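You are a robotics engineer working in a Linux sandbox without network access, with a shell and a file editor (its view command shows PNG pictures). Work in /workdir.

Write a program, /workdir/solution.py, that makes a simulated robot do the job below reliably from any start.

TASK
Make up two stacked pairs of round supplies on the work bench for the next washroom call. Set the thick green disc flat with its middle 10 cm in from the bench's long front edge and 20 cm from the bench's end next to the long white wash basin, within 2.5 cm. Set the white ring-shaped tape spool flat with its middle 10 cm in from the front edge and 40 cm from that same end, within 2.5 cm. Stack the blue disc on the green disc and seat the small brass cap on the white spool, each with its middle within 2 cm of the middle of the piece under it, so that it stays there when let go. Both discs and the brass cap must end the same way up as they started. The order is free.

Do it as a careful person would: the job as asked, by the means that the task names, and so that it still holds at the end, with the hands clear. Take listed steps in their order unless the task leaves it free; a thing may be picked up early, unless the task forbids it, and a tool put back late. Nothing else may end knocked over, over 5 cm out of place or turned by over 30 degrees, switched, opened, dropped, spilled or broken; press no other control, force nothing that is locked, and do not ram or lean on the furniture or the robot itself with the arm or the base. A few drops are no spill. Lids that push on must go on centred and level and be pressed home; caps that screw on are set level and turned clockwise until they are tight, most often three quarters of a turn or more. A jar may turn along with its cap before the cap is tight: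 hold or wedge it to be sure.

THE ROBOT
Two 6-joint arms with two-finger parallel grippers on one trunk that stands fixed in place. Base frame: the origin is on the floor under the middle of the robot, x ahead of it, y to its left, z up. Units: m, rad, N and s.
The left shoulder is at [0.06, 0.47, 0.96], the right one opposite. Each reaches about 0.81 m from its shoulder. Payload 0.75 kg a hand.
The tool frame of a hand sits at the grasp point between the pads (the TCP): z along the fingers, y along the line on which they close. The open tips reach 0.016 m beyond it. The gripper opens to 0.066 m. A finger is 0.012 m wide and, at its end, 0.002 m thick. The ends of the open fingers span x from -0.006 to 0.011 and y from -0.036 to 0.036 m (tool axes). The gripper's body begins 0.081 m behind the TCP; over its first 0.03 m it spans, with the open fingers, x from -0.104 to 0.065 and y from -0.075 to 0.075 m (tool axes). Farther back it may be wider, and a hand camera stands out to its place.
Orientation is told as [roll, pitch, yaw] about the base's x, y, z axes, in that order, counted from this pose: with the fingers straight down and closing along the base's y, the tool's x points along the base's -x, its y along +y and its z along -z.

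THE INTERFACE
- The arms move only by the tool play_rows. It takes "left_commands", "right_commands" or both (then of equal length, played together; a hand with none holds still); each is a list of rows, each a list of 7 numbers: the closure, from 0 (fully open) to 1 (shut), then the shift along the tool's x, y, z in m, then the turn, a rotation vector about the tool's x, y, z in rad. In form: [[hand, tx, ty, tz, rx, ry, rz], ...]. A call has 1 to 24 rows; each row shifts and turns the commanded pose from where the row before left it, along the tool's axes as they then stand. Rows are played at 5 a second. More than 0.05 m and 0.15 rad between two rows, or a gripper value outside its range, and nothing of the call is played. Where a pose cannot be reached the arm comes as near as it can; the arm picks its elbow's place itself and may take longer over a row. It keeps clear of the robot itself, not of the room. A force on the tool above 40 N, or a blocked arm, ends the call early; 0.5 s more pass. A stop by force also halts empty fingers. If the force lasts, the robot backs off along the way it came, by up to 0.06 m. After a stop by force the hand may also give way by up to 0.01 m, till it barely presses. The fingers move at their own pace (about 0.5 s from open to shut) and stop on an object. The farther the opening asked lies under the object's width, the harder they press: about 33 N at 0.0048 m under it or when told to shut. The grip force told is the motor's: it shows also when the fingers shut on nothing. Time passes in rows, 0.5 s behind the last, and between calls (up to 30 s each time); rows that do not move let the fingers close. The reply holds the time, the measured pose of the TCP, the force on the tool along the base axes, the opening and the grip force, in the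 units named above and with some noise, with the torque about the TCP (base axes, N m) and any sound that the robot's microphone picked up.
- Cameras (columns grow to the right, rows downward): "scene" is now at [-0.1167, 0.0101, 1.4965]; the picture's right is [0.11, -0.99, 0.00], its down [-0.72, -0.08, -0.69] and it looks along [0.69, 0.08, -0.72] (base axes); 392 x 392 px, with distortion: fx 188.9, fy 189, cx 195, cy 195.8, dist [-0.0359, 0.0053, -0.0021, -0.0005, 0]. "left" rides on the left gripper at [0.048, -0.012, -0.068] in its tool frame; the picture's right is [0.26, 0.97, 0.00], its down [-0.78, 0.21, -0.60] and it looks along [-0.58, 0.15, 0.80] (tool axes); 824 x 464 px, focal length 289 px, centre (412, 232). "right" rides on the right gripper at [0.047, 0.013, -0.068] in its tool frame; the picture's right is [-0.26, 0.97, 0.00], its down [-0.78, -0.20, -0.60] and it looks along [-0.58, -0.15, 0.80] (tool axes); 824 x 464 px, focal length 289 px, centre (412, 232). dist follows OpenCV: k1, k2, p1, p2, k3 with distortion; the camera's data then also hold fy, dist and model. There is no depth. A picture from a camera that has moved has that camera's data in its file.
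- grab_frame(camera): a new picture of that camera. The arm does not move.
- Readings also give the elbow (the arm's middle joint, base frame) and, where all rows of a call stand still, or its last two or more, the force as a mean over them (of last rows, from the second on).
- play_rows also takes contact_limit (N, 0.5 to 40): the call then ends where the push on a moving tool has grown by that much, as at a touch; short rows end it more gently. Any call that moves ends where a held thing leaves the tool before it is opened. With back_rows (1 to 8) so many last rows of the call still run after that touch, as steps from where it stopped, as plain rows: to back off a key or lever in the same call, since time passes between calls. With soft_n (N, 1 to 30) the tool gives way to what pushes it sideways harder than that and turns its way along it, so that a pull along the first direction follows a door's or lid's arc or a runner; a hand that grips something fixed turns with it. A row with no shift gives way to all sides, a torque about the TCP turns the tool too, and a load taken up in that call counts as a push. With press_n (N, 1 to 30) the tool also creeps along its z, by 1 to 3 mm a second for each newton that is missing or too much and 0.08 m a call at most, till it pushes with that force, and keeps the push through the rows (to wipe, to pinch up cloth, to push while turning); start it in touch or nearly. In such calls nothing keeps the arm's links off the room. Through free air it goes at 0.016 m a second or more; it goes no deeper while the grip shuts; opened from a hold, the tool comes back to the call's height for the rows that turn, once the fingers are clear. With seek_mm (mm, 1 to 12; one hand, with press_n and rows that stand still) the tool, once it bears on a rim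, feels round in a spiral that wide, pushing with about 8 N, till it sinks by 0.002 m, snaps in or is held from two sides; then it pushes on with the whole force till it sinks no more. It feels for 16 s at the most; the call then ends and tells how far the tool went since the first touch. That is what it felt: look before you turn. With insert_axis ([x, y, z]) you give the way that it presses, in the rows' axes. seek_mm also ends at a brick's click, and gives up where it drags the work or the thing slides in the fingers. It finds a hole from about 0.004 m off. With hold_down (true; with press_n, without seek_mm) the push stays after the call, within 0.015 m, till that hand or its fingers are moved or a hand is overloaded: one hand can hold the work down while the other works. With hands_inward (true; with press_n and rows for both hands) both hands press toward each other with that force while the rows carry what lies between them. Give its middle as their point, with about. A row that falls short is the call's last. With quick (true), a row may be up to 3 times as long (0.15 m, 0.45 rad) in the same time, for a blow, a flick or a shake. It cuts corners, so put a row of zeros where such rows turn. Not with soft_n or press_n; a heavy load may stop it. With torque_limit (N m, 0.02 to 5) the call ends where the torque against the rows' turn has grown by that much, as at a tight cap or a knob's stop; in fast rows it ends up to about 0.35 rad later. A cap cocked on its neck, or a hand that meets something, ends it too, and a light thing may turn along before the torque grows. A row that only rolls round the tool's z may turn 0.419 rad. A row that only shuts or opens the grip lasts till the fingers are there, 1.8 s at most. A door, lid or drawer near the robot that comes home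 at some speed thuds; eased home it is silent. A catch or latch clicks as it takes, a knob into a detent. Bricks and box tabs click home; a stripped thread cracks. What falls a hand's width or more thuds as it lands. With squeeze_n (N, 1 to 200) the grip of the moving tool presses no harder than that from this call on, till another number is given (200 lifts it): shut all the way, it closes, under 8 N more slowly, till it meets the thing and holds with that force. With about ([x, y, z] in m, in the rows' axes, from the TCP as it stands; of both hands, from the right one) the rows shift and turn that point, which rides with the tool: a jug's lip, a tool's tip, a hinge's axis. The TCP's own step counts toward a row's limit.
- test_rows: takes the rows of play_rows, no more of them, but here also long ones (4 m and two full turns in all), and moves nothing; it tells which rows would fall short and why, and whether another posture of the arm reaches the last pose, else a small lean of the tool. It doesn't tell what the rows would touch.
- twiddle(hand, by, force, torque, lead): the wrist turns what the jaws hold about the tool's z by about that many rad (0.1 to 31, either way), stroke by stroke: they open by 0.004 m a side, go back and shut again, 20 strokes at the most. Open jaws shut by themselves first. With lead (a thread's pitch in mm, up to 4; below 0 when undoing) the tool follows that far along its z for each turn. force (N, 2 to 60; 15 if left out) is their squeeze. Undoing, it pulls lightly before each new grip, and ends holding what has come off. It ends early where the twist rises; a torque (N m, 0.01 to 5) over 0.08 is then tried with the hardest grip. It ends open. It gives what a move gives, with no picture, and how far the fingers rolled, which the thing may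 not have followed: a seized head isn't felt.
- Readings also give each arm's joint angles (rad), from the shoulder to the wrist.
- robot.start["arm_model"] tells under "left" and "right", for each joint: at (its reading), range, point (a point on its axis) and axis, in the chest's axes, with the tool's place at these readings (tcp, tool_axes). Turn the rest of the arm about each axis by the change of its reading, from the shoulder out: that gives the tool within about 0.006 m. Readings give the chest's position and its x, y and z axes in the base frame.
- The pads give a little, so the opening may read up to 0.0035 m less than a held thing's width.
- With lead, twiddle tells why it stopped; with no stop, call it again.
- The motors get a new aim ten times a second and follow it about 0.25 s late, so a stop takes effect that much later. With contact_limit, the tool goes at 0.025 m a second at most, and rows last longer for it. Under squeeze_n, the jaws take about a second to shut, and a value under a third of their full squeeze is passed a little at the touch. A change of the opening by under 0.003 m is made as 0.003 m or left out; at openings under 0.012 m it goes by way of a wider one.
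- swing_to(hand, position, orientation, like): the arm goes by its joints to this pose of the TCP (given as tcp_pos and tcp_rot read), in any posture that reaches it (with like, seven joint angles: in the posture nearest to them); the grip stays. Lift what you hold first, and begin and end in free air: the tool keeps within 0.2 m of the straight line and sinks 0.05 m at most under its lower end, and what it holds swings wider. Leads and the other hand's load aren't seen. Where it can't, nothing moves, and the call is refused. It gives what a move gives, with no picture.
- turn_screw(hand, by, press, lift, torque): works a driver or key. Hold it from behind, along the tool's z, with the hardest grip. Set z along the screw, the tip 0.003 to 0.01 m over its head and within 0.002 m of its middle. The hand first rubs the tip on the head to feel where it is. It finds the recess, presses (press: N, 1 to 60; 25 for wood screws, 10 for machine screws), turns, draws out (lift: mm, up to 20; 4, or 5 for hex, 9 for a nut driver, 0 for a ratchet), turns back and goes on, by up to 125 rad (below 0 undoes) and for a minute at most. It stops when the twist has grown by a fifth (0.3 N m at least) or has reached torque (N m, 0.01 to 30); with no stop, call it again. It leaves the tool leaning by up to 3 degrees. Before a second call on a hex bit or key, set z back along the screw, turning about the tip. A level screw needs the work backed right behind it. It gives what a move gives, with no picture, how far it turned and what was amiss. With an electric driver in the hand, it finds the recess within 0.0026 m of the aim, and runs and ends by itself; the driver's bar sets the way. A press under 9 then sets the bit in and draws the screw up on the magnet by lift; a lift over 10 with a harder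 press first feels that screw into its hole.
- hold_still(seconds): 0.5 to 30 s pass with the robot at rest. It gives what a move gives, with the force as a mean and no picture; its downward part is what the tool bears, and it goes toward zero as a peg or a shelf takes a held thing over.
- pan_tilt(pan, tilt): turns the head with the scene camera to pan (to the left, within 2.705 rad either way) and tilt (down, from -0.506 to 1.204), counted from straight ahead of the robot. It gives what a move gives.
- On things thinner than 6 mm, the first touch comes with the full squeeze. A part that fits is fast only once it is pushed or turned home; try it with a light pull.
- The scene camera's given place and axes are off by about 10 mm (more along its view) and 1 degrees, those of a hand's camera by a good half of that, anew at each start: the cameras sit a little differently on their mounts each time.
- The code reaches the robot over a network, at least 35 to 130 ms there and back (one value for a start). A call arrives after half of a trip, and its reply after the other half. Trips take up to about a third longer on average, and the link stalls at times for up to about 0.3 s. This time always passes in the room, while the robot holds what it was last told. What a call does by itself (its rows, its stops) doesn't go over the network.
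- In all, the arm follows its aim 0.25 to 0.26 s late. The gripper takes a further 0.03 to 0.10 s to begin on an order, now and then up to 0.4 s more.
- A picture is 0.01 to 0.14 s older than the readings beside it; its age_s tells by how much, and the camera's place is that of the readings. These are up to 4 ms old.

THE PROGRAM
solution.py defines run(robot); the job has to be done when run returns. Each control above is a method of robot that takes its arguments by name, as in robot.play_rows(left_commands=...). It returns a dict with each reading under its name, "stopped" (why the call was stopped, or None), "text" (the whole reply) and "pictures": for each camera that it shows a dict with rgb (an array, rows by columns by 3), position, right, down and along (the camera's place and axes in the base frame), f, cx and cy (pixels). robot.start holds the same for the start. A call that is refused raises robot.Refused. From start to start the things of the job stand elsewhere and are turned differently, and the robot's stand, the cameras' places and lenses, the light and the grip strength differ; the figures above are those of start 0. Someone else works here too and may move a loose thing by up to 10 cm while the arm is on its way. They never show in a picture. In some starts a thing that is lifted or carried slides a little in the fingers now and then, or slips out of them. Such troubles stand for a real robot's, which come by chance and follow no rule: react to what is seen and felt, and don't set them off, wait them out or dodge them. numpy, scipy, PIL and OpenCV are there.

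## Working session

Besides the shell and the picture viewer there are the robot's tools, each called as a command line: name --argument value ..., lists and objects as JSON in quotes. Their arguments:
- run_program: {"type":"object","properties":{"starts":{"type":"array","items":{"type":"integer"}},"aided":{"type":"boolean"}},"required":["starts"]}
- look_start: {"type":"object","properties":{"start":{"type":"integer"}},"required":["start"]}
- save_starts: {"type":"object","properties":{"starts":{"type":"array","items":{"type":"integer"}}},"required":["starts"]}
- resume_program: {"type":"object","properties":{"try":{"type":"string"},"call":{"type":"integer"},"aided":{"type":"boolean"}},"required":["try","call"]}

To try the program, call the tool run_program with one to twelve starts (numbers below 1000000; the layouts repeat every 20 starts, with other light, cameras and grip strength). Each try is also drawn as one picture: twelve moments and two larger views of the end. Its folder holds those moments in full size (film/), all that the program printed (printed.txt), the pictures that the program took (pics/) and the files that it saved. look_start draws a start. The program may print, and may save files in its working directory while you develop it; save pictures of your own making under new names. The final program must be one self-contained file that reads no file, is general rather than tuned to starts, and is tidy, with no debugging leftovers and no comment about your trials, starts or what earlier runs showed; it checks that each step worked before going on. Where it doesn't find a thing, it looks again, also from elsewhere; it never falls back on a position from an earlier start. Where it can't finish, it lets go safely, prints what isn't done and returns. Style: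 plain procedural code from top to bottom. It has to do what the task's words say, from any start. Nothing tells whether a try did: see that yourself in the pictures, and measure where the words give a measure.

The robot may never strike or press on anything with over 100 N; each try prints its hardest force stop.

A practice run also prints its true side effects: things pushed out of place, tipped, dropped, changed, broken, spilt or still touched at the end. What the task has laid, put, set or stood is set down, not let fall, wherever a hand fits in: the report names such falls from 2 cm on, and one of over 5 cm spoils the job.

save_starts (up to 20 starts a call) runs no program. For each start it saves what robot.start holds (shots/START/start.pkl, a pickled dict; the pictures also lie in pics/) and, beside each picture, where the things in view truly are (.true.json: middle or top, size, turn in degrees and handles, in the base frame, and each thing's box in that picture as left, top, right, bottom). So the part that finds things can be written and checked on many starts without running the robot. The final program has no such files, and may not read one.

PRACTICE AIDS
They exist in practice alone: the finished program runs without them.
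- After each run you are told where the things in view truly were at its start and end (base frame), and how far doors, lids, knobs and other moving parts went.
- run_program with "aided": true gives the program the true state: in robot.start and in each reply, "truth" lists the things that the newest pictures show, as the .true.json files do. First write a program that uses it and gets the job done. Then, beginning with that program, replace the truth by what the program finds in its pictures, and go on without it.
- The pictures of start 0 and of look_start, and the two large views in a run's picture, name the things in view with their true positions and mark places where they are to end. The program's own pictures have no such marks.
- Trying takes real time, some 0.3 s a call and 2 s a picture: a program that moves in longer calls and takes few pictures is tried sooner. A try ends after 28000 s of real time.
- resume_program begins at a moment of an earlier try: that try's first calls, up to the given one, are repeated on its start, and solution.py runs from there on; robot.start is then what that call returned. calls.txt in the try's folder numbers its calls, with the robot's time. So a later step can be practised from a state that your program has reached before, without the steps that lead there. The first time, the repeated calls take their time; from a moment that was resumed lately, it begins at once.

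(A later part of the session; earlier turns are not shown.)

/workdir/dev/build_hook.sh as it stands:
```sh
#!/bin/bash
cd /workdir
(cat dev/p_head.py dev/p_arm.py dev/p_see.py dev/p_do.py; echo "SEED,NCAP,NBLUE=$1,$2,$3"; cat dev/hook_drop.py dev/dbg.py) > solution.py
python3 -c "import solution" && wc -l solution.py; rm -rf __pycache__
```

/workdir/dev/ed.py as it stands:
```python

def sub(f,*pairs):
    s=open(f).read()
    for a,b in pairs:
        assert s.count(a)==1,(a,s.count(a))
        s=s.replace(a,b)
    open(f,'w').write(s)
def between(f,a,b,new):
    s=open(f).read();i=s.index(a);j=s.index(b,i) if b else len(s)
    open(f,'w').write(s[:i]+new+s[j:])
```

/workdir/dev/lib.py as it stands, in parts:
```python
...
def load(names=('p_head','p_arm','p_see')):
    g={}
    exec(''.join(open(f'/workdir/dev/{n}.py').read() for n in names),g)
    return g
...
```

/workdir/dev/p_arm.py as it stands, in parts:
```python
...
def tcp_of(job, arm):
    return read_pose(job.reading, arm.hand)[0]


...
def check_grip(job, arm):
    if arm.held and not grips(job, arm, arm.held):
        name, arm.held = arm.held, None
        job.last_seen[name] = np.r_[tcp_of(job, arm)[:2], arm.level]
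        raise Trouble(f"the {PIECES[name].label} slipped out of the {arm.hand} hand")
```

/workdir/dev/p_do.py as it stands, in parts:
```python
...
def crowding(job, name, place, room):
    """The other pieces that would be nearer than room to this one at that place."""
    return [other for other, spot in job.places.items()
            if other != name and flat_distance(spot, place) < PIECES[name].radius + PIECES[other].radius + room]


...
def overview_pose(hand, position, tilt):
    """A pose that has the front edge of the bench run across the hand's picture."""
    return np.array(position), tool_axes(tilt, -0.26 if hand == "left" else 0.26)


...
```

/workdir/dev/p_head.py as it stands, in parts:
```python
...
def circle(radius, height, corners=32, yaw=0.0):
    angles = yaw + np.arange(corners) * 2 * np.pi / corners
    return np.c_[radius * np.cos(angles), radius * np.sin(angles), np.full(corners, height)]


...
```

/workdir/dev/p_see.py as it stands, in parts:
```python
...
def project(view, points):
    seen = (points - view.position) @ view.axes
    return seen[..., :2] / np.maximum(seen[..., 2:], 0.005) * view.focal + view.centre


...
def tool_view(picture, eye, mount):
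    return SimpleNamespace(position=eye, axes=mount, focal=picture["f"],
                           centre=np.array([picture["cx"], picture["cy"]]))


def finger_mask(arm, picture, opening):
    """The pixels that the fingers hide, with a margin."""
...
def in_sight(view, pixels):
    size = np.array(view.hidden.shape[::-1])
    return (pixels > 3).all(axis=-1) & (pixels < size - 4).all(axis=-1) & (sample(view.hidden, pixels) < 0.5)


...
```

View /workdir/runs/018_start17/film.png

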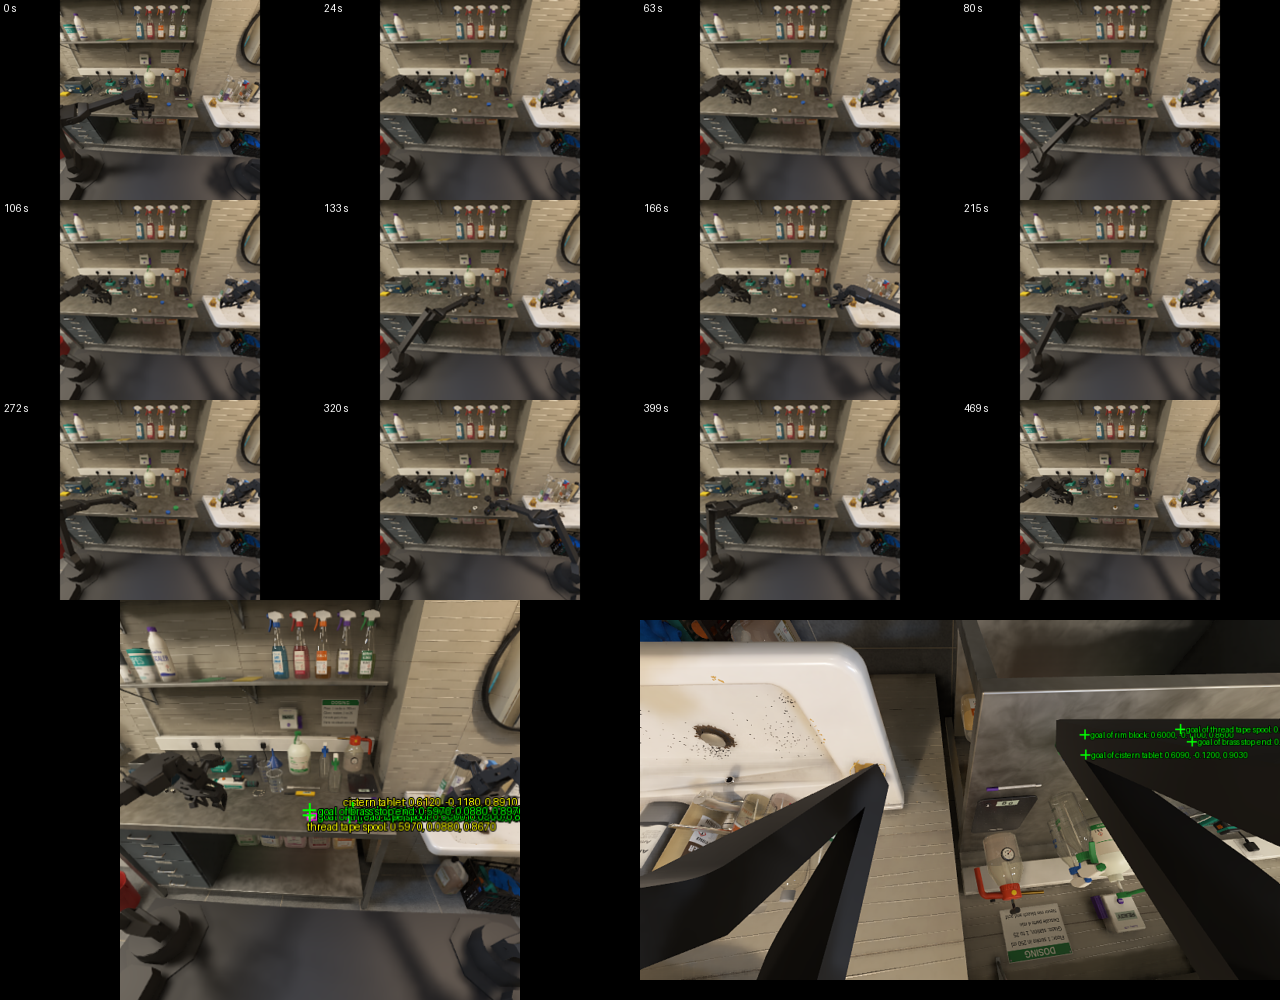

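```bash
cd /workdir; sed -n 72,106p runs/018_start16/trace.txt | grep -v "dq\|opening" | cut -c1-250; echo; sed -n 235,257p runs/018_start9/trace.txt | grep LOOK | cut -c1-250; sed -n 166,186p runs/018_start12/trace.txt | grep LOOK | cut -c1-250; grep -c "TIPPED" runs/01[78]*/trace.txt | tr '\n' ' '
```

```text
PLAN ('blue', 'right', array([537. , -25. , 860.4]), array([ 604.6, -109.9,  884. ]), 'green', 'tilt 30 yaw 43 33 cost 0.7')
  118.3 move l [ 360.  380. 1120.]  err [-3.7  3.1  9. ] elb 1.75 j4 0.0 j5 1.42 F [12.5, -4.1, 7.0] op 0.0644  
  122.9 move r [515.1 -45.5 946.8]  err [ 0.6  2.5 -3. ] elb 1.08 j4 -0.0 j5 0.89 F [-16.6, -15.9, -4.4] op 0.066  
        LOOK 16 r tw [-0.4  0.   2.6] eye 1.00  |blue [532 -25 862][1 3 2] 0.98 d3 |spool [604  88 862][1 3 2] 1.00 d7 |green [ 602 -109  863][0 4 3] 0.98 d4
  127.2 move r [522.2 -34.5 911.4]  err [-0.9  0.   2.8] elb 1.07 j4 -0.0 j5 0.83 F [-7.8, -8.6, 2.6] op 0.066  
        LOOK 17 r tw [-0.4  0.2  2.6] eye 1.00  |spool [604  88 862][1 3 2] 1.00 d6 |green [ 602 -109  862][0 4 2] 0.99 d4
PRINT Note: the blue disc is not where it was.
  133.0 move r [ 509.8  -44.  1025.9] TOUCH [-12.5  -9.2 101.9] err [ -1.1   0.7 -11.2] elb 0.89 j4 -0.0 j5 1.12 F [-0.2, 0.6, -9.3] op 0.066  
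  138.7 move l [ 400.  240. 1100.]  err [ 1.5 -0.4  3.5] elb 1.57 j4 -0.1 j5 1.26 F [-10.3, 9.1, -6.9] op 0.0644  
        LOOK 18 l tw [ 0.6 -2.1 -0.2] eye 0.99  |cap [560 149 859][ 4  3 -1] 0.93 d9 |spool [604  90 862][1 5 2] 0.86 d9 |green [ 605 -106  862][3 7 2] 0.66 d12
  142.1 move l [ 360.  380. 1120.]  err [-1.8  0.2  0.1] elb 1.77 j4 0.0 j5 1.40 F [9.3, -4.4, 2.5] op 0.0644  
  144.7 move r [ 420. -220. 1060.]  err [-2.1 -0.4 -1.7] elb 1.61 j4 -0.2 j5 1.16 F [-9.9, -9.0, -4.5] op 0.066  
        LOOK 19 r tw [-0.1  0.3  2.7] eye 1.00  |cap [561 152 859][ 5  6 -1] 0.99 d12 |green [ 604 -111  863][2 2 3] 0.99 d8
  148.4 move r [ 360. -380. 1120.]  err [-3.7  0.1  5.3] elb 1.79 j4 -0.0 j5 1.37 F [10.4, 5.1, 4.1] op 0.066  
  152.1 move l [ 440.  100. 1040.]  err [-2.8  1.4 -0.9] elb 1.22 j4 -0.2 j5 1.23 F [-12.6, 16.9, -7.6] op 0.0644  
        LOOK 20 l tw [ 0.2 -1.6 -0.4] eye 0.99  |cap [561 150 857][ 5  4 -3] 0.94 d8 |spool [604  90 861][1 5 1] 1.00 d7
  156.8 move l [ 360.  380. 1120.]  err [-0.8 -1.8  4.4] elb 1.76 j4 -0.0 j5 1.40 F [11.7, -5.6, 6.7] op 0.0644  
  159.1 move r [ 440. -320. 1040.]  err [-1.2 -2.3 -1.9] elb 1.71 j4 -0.1 j5 1.17 F [-10.8, -5.8, -4.0] op 0.066  
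        LOOK 21 r tw [0.2 0.8 2.6] eye 1.00 
  161.7 move r [ 360. -380. 1120.]  err [0.7 0.9 0.9] elb 1.78 j4 -0.0 j5 1.37 F [6.1, 3.3, -0.5] op 0.066  
  163.8 move l [ 440.  360. 1040.]  err [ 0.2  1.5 -0.5] elb 1.85 j4 -0.0 j5 1.01 F [-0.3, -1.3, 7.4] op 0.0644  
        LOOK 22 l tw [ 1.3 -1.9 -0.3] eye 0.99  |cap [560 146 858][ 4  0 -2] 0.99 d9 |blue [608 -40 863][0 7 3] 0.81 d13 |spool [604  89 862][1 4 2] 0.38 d11 |green [ 603 -106  862][1 7 2] 0.76 d14
  166.9 move l [ 360.  380. 1120.]  err [ 0.7  0.2 -0.8] elb 1.77 j4 0.0 j5 1.40 F [2.8, -0.6, -8.4] op 0.0644  
  171.8 move r [596.3 -77.3 948.7]  err [ 0.3 -0.2 -2.5] elb 0.82 j4 0.5 j5 0.98 F [-23.8, -12.9, -3.6] op 0.066  
        LOOK 23 r tw [-0.3 -0.6  2.6] eye 1.00  |blue [610 -44 861][2 3 1] 0.97 d3 |spool [604  88 861][1 3 1] 1.00 d7
  175.6 move r [575.4 -66.  949.9]  err [ 0.3 -0.8 -0.4] elb 0.38 j4 -0.0 j5 1.38 F [-19.5, -17.0, -3.2] op 0.066  
        LOOK 24 r tw [0.  0.2 2.5] eye 1.00  |cap [559 150 861][3 4 1] 0.74 d10 |blue [610 -45 862][2 2 2] 0.99 d4 |green [ 604 -109  862][2 4 2] 0.97 d3
  179.1 move r [569.3 -43.  948.7]  err [ 0.4  1.  -0.6] elb 0.69 j4 -0.6 j5 1.10 F [-19.1, -23.9, -2.3] op 0.066  
        LOOK 25 r tw [-1.   0.4  2.6] eye 1.00  |blue [609 -45 863][1 2 3] 0.99 d3 |spool [604  87 862][1 2 2] 0.80 d5 |green [ 603 -109  863][1 4 3] 0.92 d4
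PLAN ('cap', 'left', array([559.4, 149.6, 860.8]), array([604.2,  87.4, 876.8]), 'spool', 'tilt 35 yaw -33 -35 cost 1.5')

        LOOK 57 r tw [-0.6  1.  -0.2] eye 0.99  |blue [602 -56 887][0 3 5] 0.92 d4 |green [602 -54 861][1 7 1] 0.82 d4
        LOOK 58 r tw [-0.8  0.5 -0.7] eye 0.99  |blue [603 -55 888][1 4 6] 0.98 d4 |spool [604 141 867][ 1 -1  7] 0.76 d9 |green [603 -56 866][2 5 6] 0.85 d4
        LOOK 59 r tw [-0.7  0.1 -1.2] eye 0.99  |blue [601 -57 889][-1  2  7] 0.99 d3 |green [601 -58 867][0 3 7] 0.81 d4
        LOOK 60 l tw [ 3.3 -0.3 -2.8] eye 0.99  |cap [607 140 877][3 0 2] 0.82 d4 |spool [605 141 864][ 2 -1  4] 0.82 d4
        LOOK 61 l tw [ 2.5 -0.4 -2.5] eye 0.99  |cap [607 138 878][ 3 -2  3] 0.76 d4 |blue [608 -60 885][ 6 -1  3] 0.84 d7 |spool [605 140 864][ 2 -2  4] 0.81 d4 |green [608 -64 861][ 7 -3  1] 0.78 d7
        LOOK 62 l tw [ 2.2 -1.5 -3.1] eye 0.99  |cap [606 138 880][ 2 -2  5] 0.85 d4 |spool [605 139 865][ 2 -3  5] 0.81 d4
        LOOK 41 r tw [-0.4 -1.7  0.9] eye 1.00  |blue [ 608 -105  887][3 2 5] 0.96 d4 |green [ 608 -104  864][3 3 4] 0.73 d4
        LOOK 42 r tw [-1.1 -1.3  1.1] eye 1.00  |blue [ 608 -106  886][3 1 4] 0.99 d4 |spool [609  94 864][4 0 4] 0.74 d9 |green [ 608 -105  864][3 2 4] 0.85 d4
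        LOOK 43 r tw [-2.1 -1.2  0.8] eye 1.00  |blue [ 606 -108  887][ 1 -1  5] 0.99 d4 |green [ 606 -108  866][ 1 -1  6] 0.83 d4
        LOOK 44 l tw [-2.7  0.8  0.4] eye 1.00  |cap [613  90 879][ 6 -2  4] 0.84 d4 |spool [611  91 866][ 6 -3  6] 0.82 d4
        LOOK 45 l tw [-3.3  0.8  0.5] eye 1.00  |cap [610  90 875][ 3 -2  0] 0.78 d4 |spool [609  91 860][ 4 -3  0] 0.81 d4 |green [ 609 -105  863][4 2 3] 0.73 d8
        LOOK 46 l tw [-3.5 -0.1  1.6] eye 1.00  |cap [605  88 872][-2 -4 -3] 0.88 d4 |spool [605  88 857][ 0 -6 -3] 0.81 d4
runs/017_start0/trace.txt:1 runs/017_start1/trace.txt:1 runs/017_start13/trace.txt:0 runs/017_start15/trace.txt:0 runs/017_start17/trace.txt:1 runs/017_start2/trace.txt:0 runs/017_start3/trace.txt:0 runs/017_start4/trace.txt:2 runs/017_start5/trace.txt:0 runs/017_start6/trace.txt:0 runs/017_start7/trace.txt:0 runs/017_start8/trace.txt:0 runs/018_start1/trace.txt:0 runs/018_start10/trace.txt:0 runs/018_start11/trace.txt:1 runs/018_start12/trace.txt:1 runs/018_start14/trace.txt:0 runs/018_start15/trace.txt:0 runs/018_start16/trace.txt:0 runs/018_start17/trace.txt:1 runs/018_start18/trace.txt:0 runs/018_start19/trace.txt:1 runs/018_start3/trace.txt:1 runs/018_start9/trace.txt:2 
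```

```bash
cd /workdir; sed -n 28,68p runs/018_start17/trace.txt | cut -c1-230
```

```text
PLAN ('blue', 'left', array([681.1,  20. , 861.4]), array([550.7, -27.9, 865.1]), None, 'tilt 55 yaw -36 -15 cost 13.8')
   62.7 move r [ 360. -380. 1120.]  err [-3.2 -0.7  9. ] elb 1.79 j4 -0.0 j5 1.36 F [6.6, 2.3, -1.9] op 0.0661  
   67.9 move l [641.3  48.9 944.8]  err [-1.7 -0.3 -6.6] elb 0.93 j4 0.2 j5 0.45 F [-22.7, 15.5, 0.7] op 0.0661  
        opening 0.065 0.0661 0.0 [ 0.1 -0.3  0.3] 
        LOOK 6 l tw [ 1.9 -0.9  0.2] eye 0.96  |blue [691  23 869][ 7 10  9] 0.99 d3 |green [ 654 -262  866][12 -1  6] 0.97 d9
      dq [ 203.2 -268.2   28.6] lag [ 5.9 24.6 -7.4] rise [ 3.5  2.2 -7.1] fall [26.  25.7  2.5]
   73.6 move l [672.4  36.9 909.6]  err [ 0.8  0.8 -3.3] elb 0.66 j4 0.1 j5 0.48 F [-27.8, 18.8, 0.6] op 0.0661  
      dq [  2.3 -11.8  15.5] lag [  8.2  28.2 -11.9] rise [  3.5   2.6 -10. ] fall [26.  27.2  1.5]
   74.7 move l [672.4  36.9 909.6] trim err [ 0.7  0.8 -2.1] elb 0.65 j4 0.1 j5 0.49 F [-26.9, 16.7, -0.3] op 0.0661  
        LOOK 7 l tw [ 1.9 -0.9  0.6] eye 0.96  |blue [692  23 868][ 8 10  8] 0.99 d2 |green [ 655 -267  866][13 -6  6] 0.87 d9
      dq [ 174.6 -276.3  104.6] lag [ 9.1 12.4  8.9] rise [ 6.8 -0.3  1.4] fall [27.1 18.3  5.3]
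   77.6 move l [685.1  27.4 886.3]  err [-1.1 -0.2 -0.4] elb 0.38 j4 0.1 j5 0.59 F [-24.2, 16.1, 2.4] op 0.0661  
        LOOK 8 l tw [ 2.  -0.6  0.9] eye 0.96  |blue [692  21 868][8 8 8] 0.95 d2 |green [ 653 -270  867][11 -9  7] 0.79 d10
        opening 0 0.042 18.5 [ 3.1  3.5 -4.8] 
      dq [-78.6 132.8 -31.1] lag [0. 0. 0.] rise [ 6.8 -0.3  1.4] fall [27.1 18.3  5.3]
   82.3 move l [682.   34.4 904.6]  err [ -0.7   2.7 -19.7] elb 0.53 j4 0.1 j5 0.54 F [-26.9, 17.8, -0.9] op 0.042 STOP stopped in row 6 (left hand): the force on the tool passed its limit a 
      dq [-13.3  14.3 -12.8] lag [0. 0. 0.] rise [ 6.8 -0.3  1.4] fall [27.1 18.3  5.3]
   83.5 move l [682.   34.4 904.6]  err [ -0.5   2.3 -14.1] elb 0.54 j4 0.1 j5 0.53 F [-31.1, 19.8, 0.6] op 0.042 STOP stopped in row 4 (left hand): the force on the tool passed its limit a 
      dq [ -7.9 -12.2  -8.7] lag [0. 0. 0.] rise [ 6.8 -0.3  1.4] fall [27.1 18.3  5.3]
   85.6 move l [682.   34.4 904.6]  err [ 1.4 -0.5 -1.2] elb 0.52 j4 0.1 j5 0.52 F [-11.7, 7.5, -1.2] op 0.0244 STOP stopped in row 4 (left hand): the held thing left the tool; the comman 
PRINT Note: the blue disc slipped out of the left hand.
        opening 0.0464 0.0464 0.1 [ 0.8 -0.3 -0.5] 
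      dq [-241.2   83.1  141.1] lag [ 12.9  37.8 -20.5] rise [ 6.8 -0.3  1.4] fall [27.1 18.3  5.3]
   89.8 move l [ 664.4   48.9 1016.5] TOUCH [-18.4  17.5 118.7] err [1.4 2.2 5.1] elb 0.62 j4 0.1 j5 0.65 F [4.1, -3.2, -6.3] op 0.0464  
        opening 0.066 0.0655 0.0 [-1.2  1.3 -0.7] 
   95.7 move l [ 400.  240. 1100.]  err [-0.8  0.2  1.3] elb 1.63 j4 -0.1 j5 1.19 F [-9.5, 9.3, -7.8] op 0.0655  
        LOOK 9 l tw [ 2.5 -2.4  1.8] eye 0.96  |cap [546 136 865][0 1 5] 0.95 d8 |spool [551 287 866][-1 -1  6] 1.00 d8 |green [ 643 -260  864][1 1 4] 0.98 d14
   99.3 move l [ 360.  380. 1120.]  err [0.5 0.9 1.1] elb 1.76 j4 0.1 j5 1.40 F [10.8, -3.8, 7.0] op 0.0655  
  102.0 move r [ 420. -220. 1060.]  err [ 1.3  3.  -2.4] elb 1.59 j4 -0.2 j5 1.17 F [-12.0, -9.7, -7.3] op 0.0661  
        LOOK 10 r tw [1.7 1.6 1.4] eye 1.00  |blue [683  22 868][-2  0  8] 0.48 d12 |green [ 642 -257  868][0 4 8] 0.99 d8
  105.8 move r [ 360. -380. 1120.]  err [-1.  -1.  -0.3] elb 1.80 j4 -0.1 j5 1.35 F [6.2, 2.4, 1.0] op 0.0661  
      dq [ 1384.1 -1372.   -204.8] lag [ -6.8  49.3 -16.8] rise [ -3.7   7.7 -12.6] fall [20.  35.  -2.3]
  111.4 move l [608.4  56.6 953.1]  err [-1.4 -0.1 -4. ] elb 0.39 j4 -0.4 j5 1.20 F [-20.4, 20.0, -3.1] op 0.0655  
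        LOOK 11 l tw [ 1.7 -2.7  2.3] eye 0.96  |blue [686  28 864][1 6 4] 0.99 d4
      dq [   6.4 -119.2  259.6] lag [ 44.8 -58.6  34.2] rise [ 8.3  3.7 -0.6] fall [24.  23.   1.7]
  115.0 move l [586.4  89.2 954.3]  err [ 3.1  1.2 -0.9] elb 0.26 j4 0.1 j5 1.46 F [-10.9, 7.5, -0.1] op 0.0655  
        LOOK 12 l tw [ 2.9 -1.9  3.5] eye 0.99  |blue [688  25 869][3 3 9] 0.99 d5
      dq [   8.1  106.9 -214.8] lag [ -0.6  33.8 -10.3] rise [ 3.   5.9 -6.4] fall [22.2 29.5 -0.2]
  118.2 move l [619.3  82.7 953.1]  err [1.5 1.2 2.3] elb 0.36 j4 0.6 j5 1.25 F [-21.8, 10.7, -2.8] op 0.0655  
        LOOK 13 l tw [3.3 0.  1.9] eye 0.99  |blue [690  25 872][ 5  3 12] 0.97 d5
PLAN ('blue', 'left', array([689.8,  24.6, 872.2]), array([550.7, -27.9, 865.1]), None, 'tilt 55 yaw -35 -15 cost 13.7')
```

```bash
cd /workdir; grep -h "TIPPED" runs/01[78]*/trace.txt | cut -c1-160; cat > dev/an22.py <<'E'
import sys,pickle,glob
sys.path.insert(0,'/workdir/dev')
import numpy as np,lib,cv2
from types import SimpleNamespace
G=lib.load(('p_head','p_arm','p_see','p_do'));S=SimpleNamespace(**G)
LL=pickle.load(open('runs/018_start16/log.pkl','rb'))
arms={}
for L in LL:
    arm=pickle.loads(L['pre'])[0];arms[arm.hand]=(arm,L['p'])
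xs=np.arange(.52,.81,.02);ys=np.arange(.56,-.37,-.02)
cnt=np.zeros((len(xs),len(ys)),int);first=np.full(cnt.shape,'.',object)
for k,(hand,pos,tilt) in enumerate(S.VIEWPOINTS):
    arm,p=arms[hand];tcp,ax=S.overview_pose(hand,pos,tilt)
    v=S.tool_view(p,tcp+ax@arm.eye,ax@arm.mount);v.hidden=S.finger_mask(arm,p,.066)
    for i,x in enumerate(xs):
        for j,y in enumerate(ys):
            c=np.array([x,y,.86]);pts=np.vstack([c+S.circle(.025,0),c+S.circle(.025,.02)])
            if S.in_sight(v,S.project(v,pts)).all() and np.linalg.norm(c-v.position)<.45:
                cnt[i,j]+=1
                if first[i,j]=='.': first[i,j]=str(k+1)
for i in reversed(range(len(xs))): print('%.2f'%xs[i],''.join(map(str,cnt[i])),'  ',''.join(first[i]))
print('y from .56 to -.36')
E
python3 dev/an22.py
```

```text
TIPPED? cap (array([609.7, 142. , 888.4]), 'lean 2 az -30') 26.5s truth [([0.606, 0.141, 0.884], 0, 85.0)]
TIPPED? cap (array([611.9,  82.6, 885.3]), 'lean 2 az -163') 23.8s truth [([0.608, 0.081, 0.884], 0, 80.0)]
TIPPED? cap (array([606.1,  89.9, 888.5]), 'lean 10 az 157') 27.1s truth [([0.6, 0.087, 0.884], 0, -116.0)]
TIPPED? blue (array([602.1, -57.9, 898.8]), 'lean 1 az -60') 2.2s truth [([0.603, -0.059, 0.891], 0, -34.0)]
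TIPPED? cap (array([603.6, 140.9, 884.3]), 'lean 4 az 168') 24.3s truth [([0.6, 0.144, 0.884], 0, -7.0)]
TIPPED? cap (array([609.3, 143.2, 888.8]), 'lean 1 az -12') 24.8s truth [([0.608, 0.147, 0.884], 0, -177.0)]
TIPPED? cap (array([608.9,  89.1, 885.1]), 'lean 0 az 5') 25.7s truth [([0.607, 0.092, 0.884], 0, 138.0)]
TIPPED? blue (array([563.6, -76.2, 870.2]), 'lean 1 az 140') 2.5s truth [([0.564, -0.083, 0.869], 0, 50.0)]
TIPPED? cap (array([608.1,  82.5, 886.7]), 'lean 1 az -51') 24.8s truth [([0.607, 0.087, 0.884], 0, 92.0)]
TIPPED? cap (array([611. , 133.5, 882.6]), 'lean 9 az 156') 25.3s truth [([0.606, 0.135, 0.884], 0, -59.0)]
TIPPED? blue (array([572.6, -16.5, 874.4]), 'lean 0 az -67') 2.1s truth [([0.573, -0.022, 0.869], 0, 120.0)]
TIPPED? cap (array([606.8, 138.9, 887.5]), 'lean 0 az 147') 25.3s truth [([0.604, 0.14, 0.884], 0, -31.0)]
0.80 00000000000000000000000000000000000000000000000    ...............................................
0.78 00000000000000111111000000000000001111111100000    ..............777777..............88888888.....
0.76 00000000001000111111111100000112222211111211112    ..........7...7777777777.....666666688888444444
0.74 00000001222211221111222221222112222211222222222    .......5555555557777333333333666666688444444444
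0.72 00000011222222222211122232222222222433333332222    ......77555555555577733333333336666222222224444
0.70 00000111222222222211122212222222333233333332222    .....777555555555577733333333336222222222224444
0.68 00001111222322222111122223323313333233333332322    ....7777555355555777733333333362222222222224444
0.66 10011111223334333222222233444432333223333343332    5..77777553331111111133333333366222222222224444
0.64 11211111243344442222233433444333233222334443333    55577777513311111111111133333666622222222224444
0.62 11121112444444443222233333344333333322244443333    55557771111111111111111333333666622222222224444
0.60 11112334444444443333334333344333323333344443334    55555111111111111111111333333666662222222224442
0.58 11112233444444433333333222222111113333334444444    55551111111111111111111333336666662222222222222
0.56 11122222233333323333333333332111113333333333333    55511111111111111111111111111666662222222222222
0.54 11222222223333344444444555543322223333333333322    55111111111111111111111111111133332222222222222
0.52 11222222222333334444444555555554333333334333222    55111111111111111111111111111112222222222222222
y from .56 to -.36
```

```bash
cd /workdir; cat > /tmp/e2.py <<'E'
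import sys;sys.path.insert(0,'/workdir/dev')
from ed import *
H,A,V,D=('/workdir/dev/p_%s.py'%n for n in('head','arm','see','do'))
sub(A,('''        job.last_seen[name] = np.r_[tcp_of(job, arm)[:2], arm.level]
''','''        job.last_seen[name] = np.r_[tcp_of(job, arm)[:2], arm.level]
        job.set_down -= set(crowding(job, name, job.last_seen[name], 0.03))
'''))
E
python3 /tmp/e2.py; dev/build_hook.sh 5 2 0
```

```text
1357 solution.py
```

run_program --starts '[2,10,12,14,15,19]' --aided true

```text
start 2: the program ran to its end; ended at 735 s after 237 calls; force stops 0; side effects: stop ends tipped; picture: runs/019_start2/film.png
truly, at the start (base frame, m): rim block middle [0.653, -0.339, 0.871], turned -1.0 degrees; thread tape spool middle [0.581, 0.205, 0.867], turned 88.0 degrees; cistern tablet middle [0.53, -0.207, 0.869], turned 130.0 degrees; brass stop end middle [0.552, 0.092, 0.869], turned 133.0 degrees
truly, at the end (base frame, m): rim block middle [0.653, -0.339, 0.871], turned -1.0 degrees; thread tape spool middle [0.601, 0.038, 0.867], turned 75.0 degrees; cistern tablet middle [0.53, -0.207, 0.869], turned 130.0 degrees; brass stop end middle [0.646, 0.064, 0.871], turned 96.0 degrees
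truly, parts that move: floor cleaner trigger turns from 0 (shut) to 20 (open) degrees: -0 at the start, -0 to -0 on the way, -0 at the end; kitchen scale tare button slides from 0 (shut) to 2 (open) mm: -0 at the start, -0 to -0 on the way, -0 at the end; glass cleaner trigger turns from 0 (shut) to 20 (open) degrees: -0 at the start, -0 to -0 on the way, -0 at the end; dosing pump slides from 0 (shut) to 30 (open) mm: -0 at the start, -0 to -0 on the way, -0 at the end
DROP cap [22.1  3.8  0. ]
Note: the brass cap slipped out of the left hand.
Note: the brass cap has tipped.
Note: the brass cap is not upright.
Note: the brass cap has tipped.
Note: the brass cap is not upright.
Note: the brass cap has tipped.
Note: the brass cap is not upright.
Note: the brass cap has tipped.
Note: the brass cap is not upright.
Note: the brass cap has tipped.
Note: the brass cap is not upright.
Note: the brass cap has tipped.
Note: the brass cap is not upright.
Note: the brass cap has tipped.
Note: the brass cap is not upright.
Note: the brass cap has tipped.
Note: the brass cap is not upright.
Note: the brass cap has tipped.
Note: the brass cap is not upright.
Note: the brass cap has tipped.
Note: the brass cap is not upright.
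Note: the brass cap has tipped.
Note: the brass cap is not upright.
Not in place: cap.

start 10: the program ran to its end; ended at 766 s after 233 calls; force stops 0; side effects: stop ends tipped; picture: runs/019_start10/film.png
truly, at the start (base frame, m): rim block middle [0.629, -0.309, 0.871], turned 49.0 degrees; thread tape spool middle [0.553, 0.171, 0.867], turned -110.0 degrees; cistern tablet middle [0.639, -0.082, 0.869], turned -32.0 degrees; brass stop end middle [0.564, 0.099, 0.869], turned 154.0 degrees
truly, at the end (base frame, m): rim block middle [0.629, -0.309, 0.871], turned 49.0 degrees; thread tape spool middle [0.601, 0.039, 0.867], turned -117.0 degrees; cistern tablet middle [0.639, -0.082, 0.869], turned -32.0 degrees; brass stop end middle [0.646, 0.017, 0.871], turned -46.0 degrees
truly, parts that move: floor cleaner trigger turns from 0 (shut) to 20 (open) degrees: -0 at the start, -0 to -0 on the way, -0 at the end; kitchen scale tare button slides from 0 (shut) to 2 (open) mm: -0 at the start, -0 to -0 on the way, -0 at the end; glass cleaner trigger turns from 0 (shut) to 20 (open) degrees: -0 at the start, -0 to -0 on the way, -0 at the end; dosing pump slides from 0 (shut) to 30 (open) mm: -0 at the start, -0 to -0 on the way, -0 at the end
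DROP cap [20.7 -5.9  0. ]
Note: the brass cap slipped out of the left hand.
Note: the brass cap has tipped.
Note: the brass cap is not upright.
Note: the brass cap has tipped.
Note: the brass cap is not upright.
Note: the brass cap has tipped.
Note: the brass cap is not upright.
Note: the brass cap has tipped.
Note: the brass cap is not upright.
Note: the brass cap has tipped.
Note: the brass cap is not upright.
Note: the brass cap has tipped.
Note: the brass cap is not upright.
Note: the brass cap has tipped.
Note: the brass cap is not upright.
Note: the brass cap has tipped.
Note: the brass cap is not upright.
Note: the brass cap has tipped.
Note: the brass cap is not upright.
Note: the brass cap has tipped.
Note: the brass cap is not upright.
Note: the brass cap has tipped.
Note: the brass cap is not upright.
Not in place: cap.

start 12: the program ran to its end; ended at 3551 s after 1644 calls; force stops 0; side effects: stop ends tipped; picture: runs/019_start12/film.png
truly, at the start (base frame, m): rim block middle [0.533, -0.206, 0.871], turned -1.0 degrees; thread tape spool middle [0.557, 0.353, 0.867], turned 170.0 degrees; cistern tablet middle [0.601, -0.048, 0.869], turned -175.0 degrees; brass stop end middle [0.574, 0.202, 0.869], turned 150.0 degrees
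truly, at the end (base frame, m): rim block middle [0.533, -0.206, 0.871], turned -1.0 degrees; work bench top [0.877, 0.5, 0.86], turned -90.0 degrees; thread tape spool middle [0.605, 0.093, 0.867], turned 159.0 degrees; cistern tablet middle [0.601, -0.048, 0.869], turned -175.0 degrees; brass stop end middle [0.566, 0.357, 0.869], turned 30.0 degrees
truly, parts that move: floor cleaner trigger turns from 0 (shut) to 20 (open) degrees: -0 at the start, -0 to -0 on the way, -0 at the end; kitchen scale tare button slides from 0 (shut) to 2 (open) mm: -0 at the start, -0 to -0 on the way, -0 at the end; scrubber on-off key slides from 0 (shut) to 4 (open) mm: -0 at the start, -0 to -0 on the way, -0 at the end; scrubber brush turns from 0 (shut) to 360 (open) degrees: 0 at the start, 0 to 0 on the way, 0 at the end; glass cleaner trigger turns from 0 (shut) to 20 (open) degrees: -0 at the start, -0 to -0 on the way, -0 at the end
OP cap [ -7.  -23.2   0. ]
Note: the brass cap slipped out of the left hand.
Note: the brass cap has tipped.
Note: the brass cap has tipped.
Note: the brass cap has tipped.
Note: the brass cap has tipped.
Note: the brass cap slipped out of the left hand.
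Note: the brass cap has tipped.
Note: the brass cap has tipped.
Note: the brass cap has tipped.
Note: the brass cap has tipped.
Note: the brass cap has tipped.
Note: the brass cap has tipped.
Note: the brass cap is not upright.
Note: the brass cap has tipped.
Note: the brass cap has tipped.
Note: the brass cap has tipped.
Note: the brass cap has tipped.
Note: the brass cap has tipped.
Note: the brass cap has tipped.
Note: the brass cap slipped out of the left hand.
Note: the brass cap has tipped.
Note: the brass cap has tipped.
Note: the brass cap has tipped.
Note: the brass cap has tipped.
Note: the brass cap slipped out of the left hand.
Note: the brass cap has tipped.
Note: the brass cap has tipped.
Note: the brass cap has tipped.
Note: the brass cap has tipped.
Note: the brass cap has tipped.
Note: the brass cap has tipped.
Note: the brass cap is not upright.
Note: the brass cap has tipped.
Note: the brass cap has tipped.
Note: the brass cap has tipped.
Note: the brass cap has tipped.
Note: the brass cap has tipped.
Note: the brass cap has tipped.
Note: the brass cap is not upright.
Note: the brass cap has tipped.
Note: the brass cap has tipped.
Note: the brass cap has tipped.
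Note: the brass cap has tipped.
Note: the brass cap has tipped.
Note: the brass cap slipped out of the left hand.
Note: the brass cap has tipped.
Note: the brass cap has tipped.
Note: the brass cap has tipped.
Note: the brass cap has tipped.
Note: the brass cap has tipped.
Note: the brass cap has tipped.
Note: the brass cap is not upright.
Note: the brass cap has tipped.
Note: the brass cap has tipped.
Note: the brass cap has tipped.
Note: the brass cap has tipped.
Note: the brass cap has tipped.
Note: the brass cap has tipped.
Note: the brass cap is not upright.
Note: the brass cap has tipped.
Note: the brass cap has tipped.
Note: the brass cap has tipped.
Note: the brass cap has tipped.
Note: the brass cap has tipped.
Note: the brass cap has tipped.
Note: the brass cap is not upright.
Note: the brass cap has tipped.
Note: the brass cap has tipped.
Note: the brass cap has tipped.
Note: the brass cap has tipped.
Note: the brass cap has tipped.
Note: the brass cap has tipped.
Note: the brass cap is not upright.
Not in place: cap.

start 14: the program ran to its end; ended at 1589 s after 633 calls; force stops 3, the hardest at 40 N; side effects: stop ends tipped; picture: runs/019_start14/film.png
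truly, at the start (base frame, m): rim block middle [0.65, -0.179, 0.871], turned -117.0 degrees; thread tape spool middle [0.543, 0.266, 0.867], turned -92.0 degrees; cistern tablet middle [0.575, -0.022, 0.869], turned 70.0 degrees; brass stop end middle [0.533, 0.189, 0.869], turned 64.0 degrees
truly, at the end (base frame, m): rim block middle [0.65, -0.179, 0.871], turned -117.0 degrees; thread tape spool middle [0.603, 0.081, 0.867], turned -103.0 degrees; cistern tablet middle [0.575, -0.022, 0.869], turned 70.0 degrees; brass stop end middle [0.558, 0.057, 0.871], turned -155.0 degrees
truly, parts that move: kitchen scale tare button slides from 0 (shut) to 2 (open) mm: -0 at the start, -0 to -0 on the way, -0 at the end; floor cleaner trigger turns from 0 (shut) to 20 (open) degrees: -0 at the start, -0 to -0 on the way, -0 at the end; glass cleaner trigger turns from 0 (shut) to 20 (open) degrees: -0 at the start, -0 to -0 on the way, -0 at the end; scrubber on-off key slides from 0 (shut) to 4 (open) mm: -0 at the start, -0 to -0 on the way, -0 at the end; scrubber brush turns from 0 (shut) to 360 (open) degrees: 0 at the start, 0 to 0 on the way, 0 at the end
DROP cap [-24.7 -11.9   0. ]
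Note: the brass cap slipped out of the left hand.
Note: the brass cap has tipped.
Note: the brass cap has tipped.
Note: the brass cap has tipped.
Note: the brass cap has tipped.
Note: the brass cap has tipped.
Note: the brass cap has tipped.
Note: the brass cap is not upright.
Note: the brass cap has tipped.
Note: the brass cap has tipped.
Note: the brass cap has tipped.
Note: the brass cap has tipped.
Note: the brass cap has tipped.
Note: the brass cap has tipped.
Note: the brass cap is not upright.
Note: the brass cap has tipped.
Note: the brass cap has tipped.
DROP cap [-17.8 -16.5   0. ]
Note: the brass cap slipped out of the left hand.
Note: the brass cap has tipped.
Note: the brass cap is not where it was.
Note: the brass cap has tipped.
Note: the brass cap is not where it was.
Note: the brass cap has tipped.
Note: the left hand stays 0.051 m off its way.
Note: the brass cap has tipped.
Note: the brass cap is not where it was.
Note: the brass cap has tipped.
Note: the brass cap is not where it was.
Note: the brass cap has tipped.
Note: the brass cap is not where it was.
Note: the brass cap has tipped.
Note: the left hand stays 0.027 m off its way.
Note: the brass cap has tipped.
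Note: the brass cap is not where it was.
Not in place: cap.

start 15: the program ran to its end; ended at 233 s after 108 calls; force stops 0; side effects: none; picture: runs/019_start15/film.png
truly, at the start (base frame, m): rim block middle [0.558, -0.205, 0.871], turned 71.0 degrees; thread tape spool middle [0.551, 0.333, 0.867], turned -134.0 degrees; cistern tablet middle [0.57, 0.02, 0.869], turned 166.0 degrees; brass stop end middle [0.545, 0.166, 0.869], turned 8.0 degrees
truly, at the end (base frame, m): rim block middle [0.558, -0.205, 0.871], turned 71.0 degrees; thread tape spool middle [0.606, 0.088, 0.867], turned -149.0 degrees; cistern tablet middle [0.57, 0.02, 0.869], turned 166.0 degrees; brass stop end middle [0.6, 0.09, 0.884], turned 18.0 degrees
truly, parts that move: floor cleaner trigger turns from 0 (shut) to 20 (open) degrees: -0 at the start, -0 to -0 on the way, -0 at the end; kitchen scale tare button slides from 0 (shut) to 2 (open) mm: -0 at the start, -0 to -0 on the way, -0 at the end; scrubber on-off key slides from 0 (shut) to 4 (open) mm: -0 at the start, -0 to -0 on the way, -0 at the end; glass cleaner trigger turns from 0 (shut) to 20 (open) degrees: -0 at the start, -0 to -0 on the way, -0 at the end
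DROP cap [2.9 3.7 0. ]
Note: the brass cap slipped out of the left hand.
DROP cap [0.3 3.  0. ]
Note: the brass cap slipped out of the left hand.
Both stacks are in place.

start 19: the program ran to its end; ended at 806 s after 346 calls; force stops 0; side effects: none; picture: runs/019_start19/film.png
truly, at the start (base frame, m): rim block middle [0.533, -0.165, 0.871], turned 35.0 degrees; work bench top [0.877, 0.5, 0.86], turned -90.0 degrees; thread tape spool middle [0.535, 0.321, 0.867], turned 113.0 degrees; cistern tablet middle [0.524, -0.062, 0.869], turned 119.0 degrees; brass stop end middle [0.55, 0.21, 0.869], turned 100.0 degrees
truly, at the end (base frame, m): rim block middle [0.533, -0.165, 0.871], turned 35.0 degrees; thread tape spool middle [0.606, 0.084, 0.867], turned 95.0 degrees; cistern tablet middle [0.524, -0.062, 0.869], turned 119.0 degrees; brass stop end middle [0.607, 0.083, 0.884], turned -154.0 degrees
truly, parts that move: floor cleaner trigger turns from 0 (shut) to 20 (open) degrees: -0 at the start, -0 to -0 on the way, -0 at the end; kitchen scale tare button slides from 0 (shut) to 2 (open) mm: -0 at the start, -0 to -0 on the way, -0 at the end; scrubber on-off key slides from 0 (shut) to 4 (open) mm: -0 at the start, -0 to -0 on the way, -0 at the end; glass cleaner trigger turns from 0 (shut) to 20 (open) degrees: -0 at the start, -0 to -0 on the way, -0 at the end; scrubber brush turns from 0 (shut) to 360 (open) degrees: 0 at the start, 0 to 0 on the way, 0 at the end; dosing pump slides from 0 (shut) to 30 (open) mm: -0 at the start, -0 to -0 on the way, -0 at the end
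DROP cap [1.1 1.9 0. ]
Note: the brass cap slipped out of the left hand.
Note: the brass cap has tipped.
Note: the brass cap has tipped.
Note: the brass cap has tipped.
Note: the brass cap has tipped.
Note: the brass cap has tipped.
Note: the brass cap has tipped.
Note: the brass cap is not upright.
DROP cap [16.8 15.4  0. ]
Note: the brass cap slipped out of the left hand.
Note: the brass cap has tipped.
Note: the brass cap has tipped.
Both stacks are in place.
```

```bash
cd /workdir; for s in 2 10 19; do echo == $s; grep -n "PLAN\|PRINT\|STOP\|TIPPED\|RIGHT" runs/019_start$s/trace.txt | grep -v "has tipped" | cut -c1-200 | head -24; done
```

```text
== 2
20:PLAN ('spool', 'left', array([579. , 206.3, 862. ]), array([602.1,  42.2, 862.3]), None, 'tilt 35 yaw -27 -38 cost 2.5')
45:PLAN ('cap', 'left', array([562.1,  84. , 858.4]), array([603.5,  41.6, 880.9]), 'spool', 'tilt 40 yaw -38 -38 cost 2.8')
50:PLAN ('cap', 'left', array([557.8,  96.3, 864.5]), array([604.5,  43.7, 881.3]), 'spool', 'tilt 40 yaw -37 -38 cost 2.8')
63:PRINT DROP cap [22.1  3.8  0. ]
65:PRINT Note: the brass cap slipped out of the left hand.
85:TIPPED? cap (array([650.1,  65.8, 874.3]), 'lean 97 az 2') 19.0s truth [([0.646, 0.064, 0.871], 96, 96.0)]
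87:RIGHTING None
88:PRINT Note: the brass cap is not upright.
108:TIPPED? cap (array([649.9,  65.5, 873.9]), 'lean 97 az 2') 22.7s truth [([0.646, 0.064, 0.871], 96, 96.0)]
110:RIGHTING None
111:PRINT Note: the brass cap is not upright.
131:TIPPED? cap (array([649.9,  65.3, 873.9]), 'lean 97 az 2') 21.6s truth [([0.646, 0.064, 0.871], 96, 96.0)]
133:RIGHTING None
134:PRINT Note: the brass cap is not upright.
154:TIPPED? cap (array([649.6,  65.4, 874.1]), 'lean 98 az 2') 21.8s truth [([0.646, 0.064, 0.871], 96, 96.0)]
156:RIGHTING None
157:PRINT Note: the brass cap is not upright.
177:TIPPED? cap (array([649.7,  65.6, 874. ]), 'lean 97 az 2') 21.9s truth [([0.646, 0.064, 0.871], 96, 96.0)]
179:RIGHTING None
180:PRINT Note: the brass cap is not upright.
200:TIPPED? cap (array([650. ,  65.5, 874.1]), 'lean 96 az 2') 20.2s truth [([0.646, 0.064, 0.871], 96, 96.0)]
202:RIGHTING None
203:PRINT Note: the brass cap is not upright.
223:TIPPED? cap (array([650.4,  65.2, 874. ]), 'lean 97 az 2') 25.1s truth [([0.646, 0.064, 0.871], 96, 96.0)]
== 10
20:PLAN ('spool', 'left', array([557.7, 172.8, 860.6]), array([602.7,  42.2, 861.2]), None, 'tilt 40 yaw -31 -38 cost 2.9')
44:PLAN ('cap', 'left', array([572.6,  95.2, 857.7]), array([603.6,  40.1, 877. ]), 'spool', 'tilt 40 yaw -36 -38 cost 3.2')
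58:PRINT DROP cap [20.7 -5.9  0. ]
60:PRINT Note: the brass cap slipped out of the left hand.
80:TIPPED? cap (array([652.1,  15.6, 868.6]), 'lean 98 az 39') 17.5s truth [([0.646, 0.017, 0.871], 96, -46.0)]
82:RIGHTING None
83:PRINT Note: the brass cap is not upright.
103:TIPPED? cap (array([651.8,  15.9, 868.4]), 'lean 97 az 39') 27.3s truth [([0.646, 0.017, 0.871], 96, -46.0)]
105:RIGHTING None
106:PRINT Note: the brass cap is not upright.
126:TIPPED? cap (array([651.7,  16.6, 869.9]), 'lean 96 az 40') 28.2s truth [([0.646, 0.017, 0.871], 96, -46.0)]
128:RIGHTING None
129:PRINT Note: the brass cap is not upright.
149:TIPPED? cap (array([651.6,  16.2, 869.1]), 'lean 97 az 38') 21.4s truth [([0.646, 0.017, 0.871], 96, -46.0)]
151:RIGHTING None
152:PRINT Note: the brass cap is not upright.
172:TIPPED? cap (array([651.3,  16.4, 869.4]), 'lean 96 az 39') 29.4s truth [([0.646, 0.017, 0.871], 96, -46.0)]
174:RIGHTING None
175:PRINT Note: the brass cap is not upright.
195:TIPPED? cap (array([651.9,  15.8, 868.4]), 'lean 97 az 39') 28.2s truth [([0.646, 0.017, 0.871], 96, -46.0)]
197:RIGHTING None
198:PRINT Note: the brass cap is not upright.
218:TIPPED? cap (array([651.1,  16.4, 868.9]), 'lean 97 az 39') 29.1s truth [([0.646, 0.017, 0.871], 96, -46.0)]
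220:RIGHTING None
== 19
28:PLAN ('spool', 'left', array([537.2, 318.3, 863.7]), array([606.3,  82.4, 860.5]), None, 'tilt 30 yaw -18 -35 cost 1.3')
52:PLAN ('cap', 'left', array([553.7, 205.6, 862.5]), array([606.9,  79.2, 878.7]), 'spool', 'tilt 35 yaw -28 -36 cost 1.6')
66:PRINT DROP cap [1.1 1.9 0. ]
68:PRINT Note: the brass cap slipped out of the left hand.
85:TIPPED? cap (array([539. , 167.2, 872.3]), 'lean 97 az 21') 14.8s truth [([0.535, 0.171, 0.871], 96, -65.0)]
87:RIGHTING ('left', 'up', 'tilt 15 yaw 21', 'down', 'tilt 25 yaw -14', array([559.6, 343. , 860.5]), 'cost 25.1', 'lean after 87')
112:TIPPED? cap (array([560.9, 341.7, 873.4]), 'lean 96 az -18') 27.4s truth [([0.559, 0.344, 0.871], 97, -104.0)]
114:RIGHTING ('left', 'up', 'tilt 5 yaw -18', 'down', 'tilt 15 yaw -21', array([558.8, 283. , 860.5]), 'cost 23.9', 'lean after 86')
137:TIPPED? cap (array([559.3, 281.2, 873.4]), 'lean 97 az -20') 23.1s truth [([0.558, 0.285, 0.871], 97, -107.0)]
139:RIGHTING ('left', 'up', 'tilt 5 yaw -20', 'down', 'tilt 15 yaw -14', array([579.6, 342.7, 860.5]), 'cost 24.1', 'lean after 87')
162:TIPPED? cap (array([581.3, 342.6, 873.7]), 'lean 96 az -14') 22.1s truth [([0.58, 0.346, 0.871], 97, -101.0)]
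164:RIGHTING ('left', 'up', 'tilt 5 yaw -14', 'down', 'tilt 15 yaw -21', array([558.8, 283. , 860.5]), 'cost 23.9', 'lean after 86')
187:TIPPED? cap (array([561.8, 278.3, 873.5]), 'lean 96 az -20') 16.4s truth [([0.56, 0.282, 0.871], 96, -107.0)]
189:RIGHTING ('left', 'up', 'tilt 5 yaw -20', 'down', 'tilt 15 yaw -12', array([559.8, 363. , 860.5]), 'cost 22.0', 'lean after 86')
212:TIPPED? cap (array([562.7, 361.5, 873.4]), 'lean 97 az -13') 27.7s truth [([0.561, 0.364, 0.871], 97, -99.0)]
214:RIGHTING ('left', 'up', 'tilt -15 yaw -13', 'down', 'tilt 55 yaw -71', array([579.6, 342.7, 860.5]), 'cost 15.8', 'lean after 27')
236:PRINT Note: the brass cap is not upright.
252:PLAN ('cap', 'left', array([583.8, 344.4, 861.4]), array([610.8,  85.3, 879.9]), 'spool', 'tilt 35 yaw -14 -35 cost 1.6')
264:PRINT DROP cap [16.8 15.4  0. ]
266:PRINT Note: the brass cap slipped out of the left hand.
284:TIPPED? cap (array([674.1, 138.7, 873.9]), 'lean 95 az -139') 19.9s truth [([0.673, 0.143, 0.871], 96, 128.0)]
286:RIGHTING ('left', 'up', 'tilt 45 yaw -49', 'down', 'tilt 55 yaw 45', array([559.8, 363. , 860.5]), 'cost 30.8', 'lean after 95')
312:TIPPED? cap (array([560.5, 360.7, 874.6]), 'lean 96 az -42') 27.0s truth [([0.559, 0.363, 0.871], 96, -137.0)]
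314:RIGHTING ('left', 'up', 'tilt -15 yaw -42', 'down', 'tilt 55 yaw -71', array([579.6, 342.7, 860.5]), 'cost 10.1', 'lean after 26')
```

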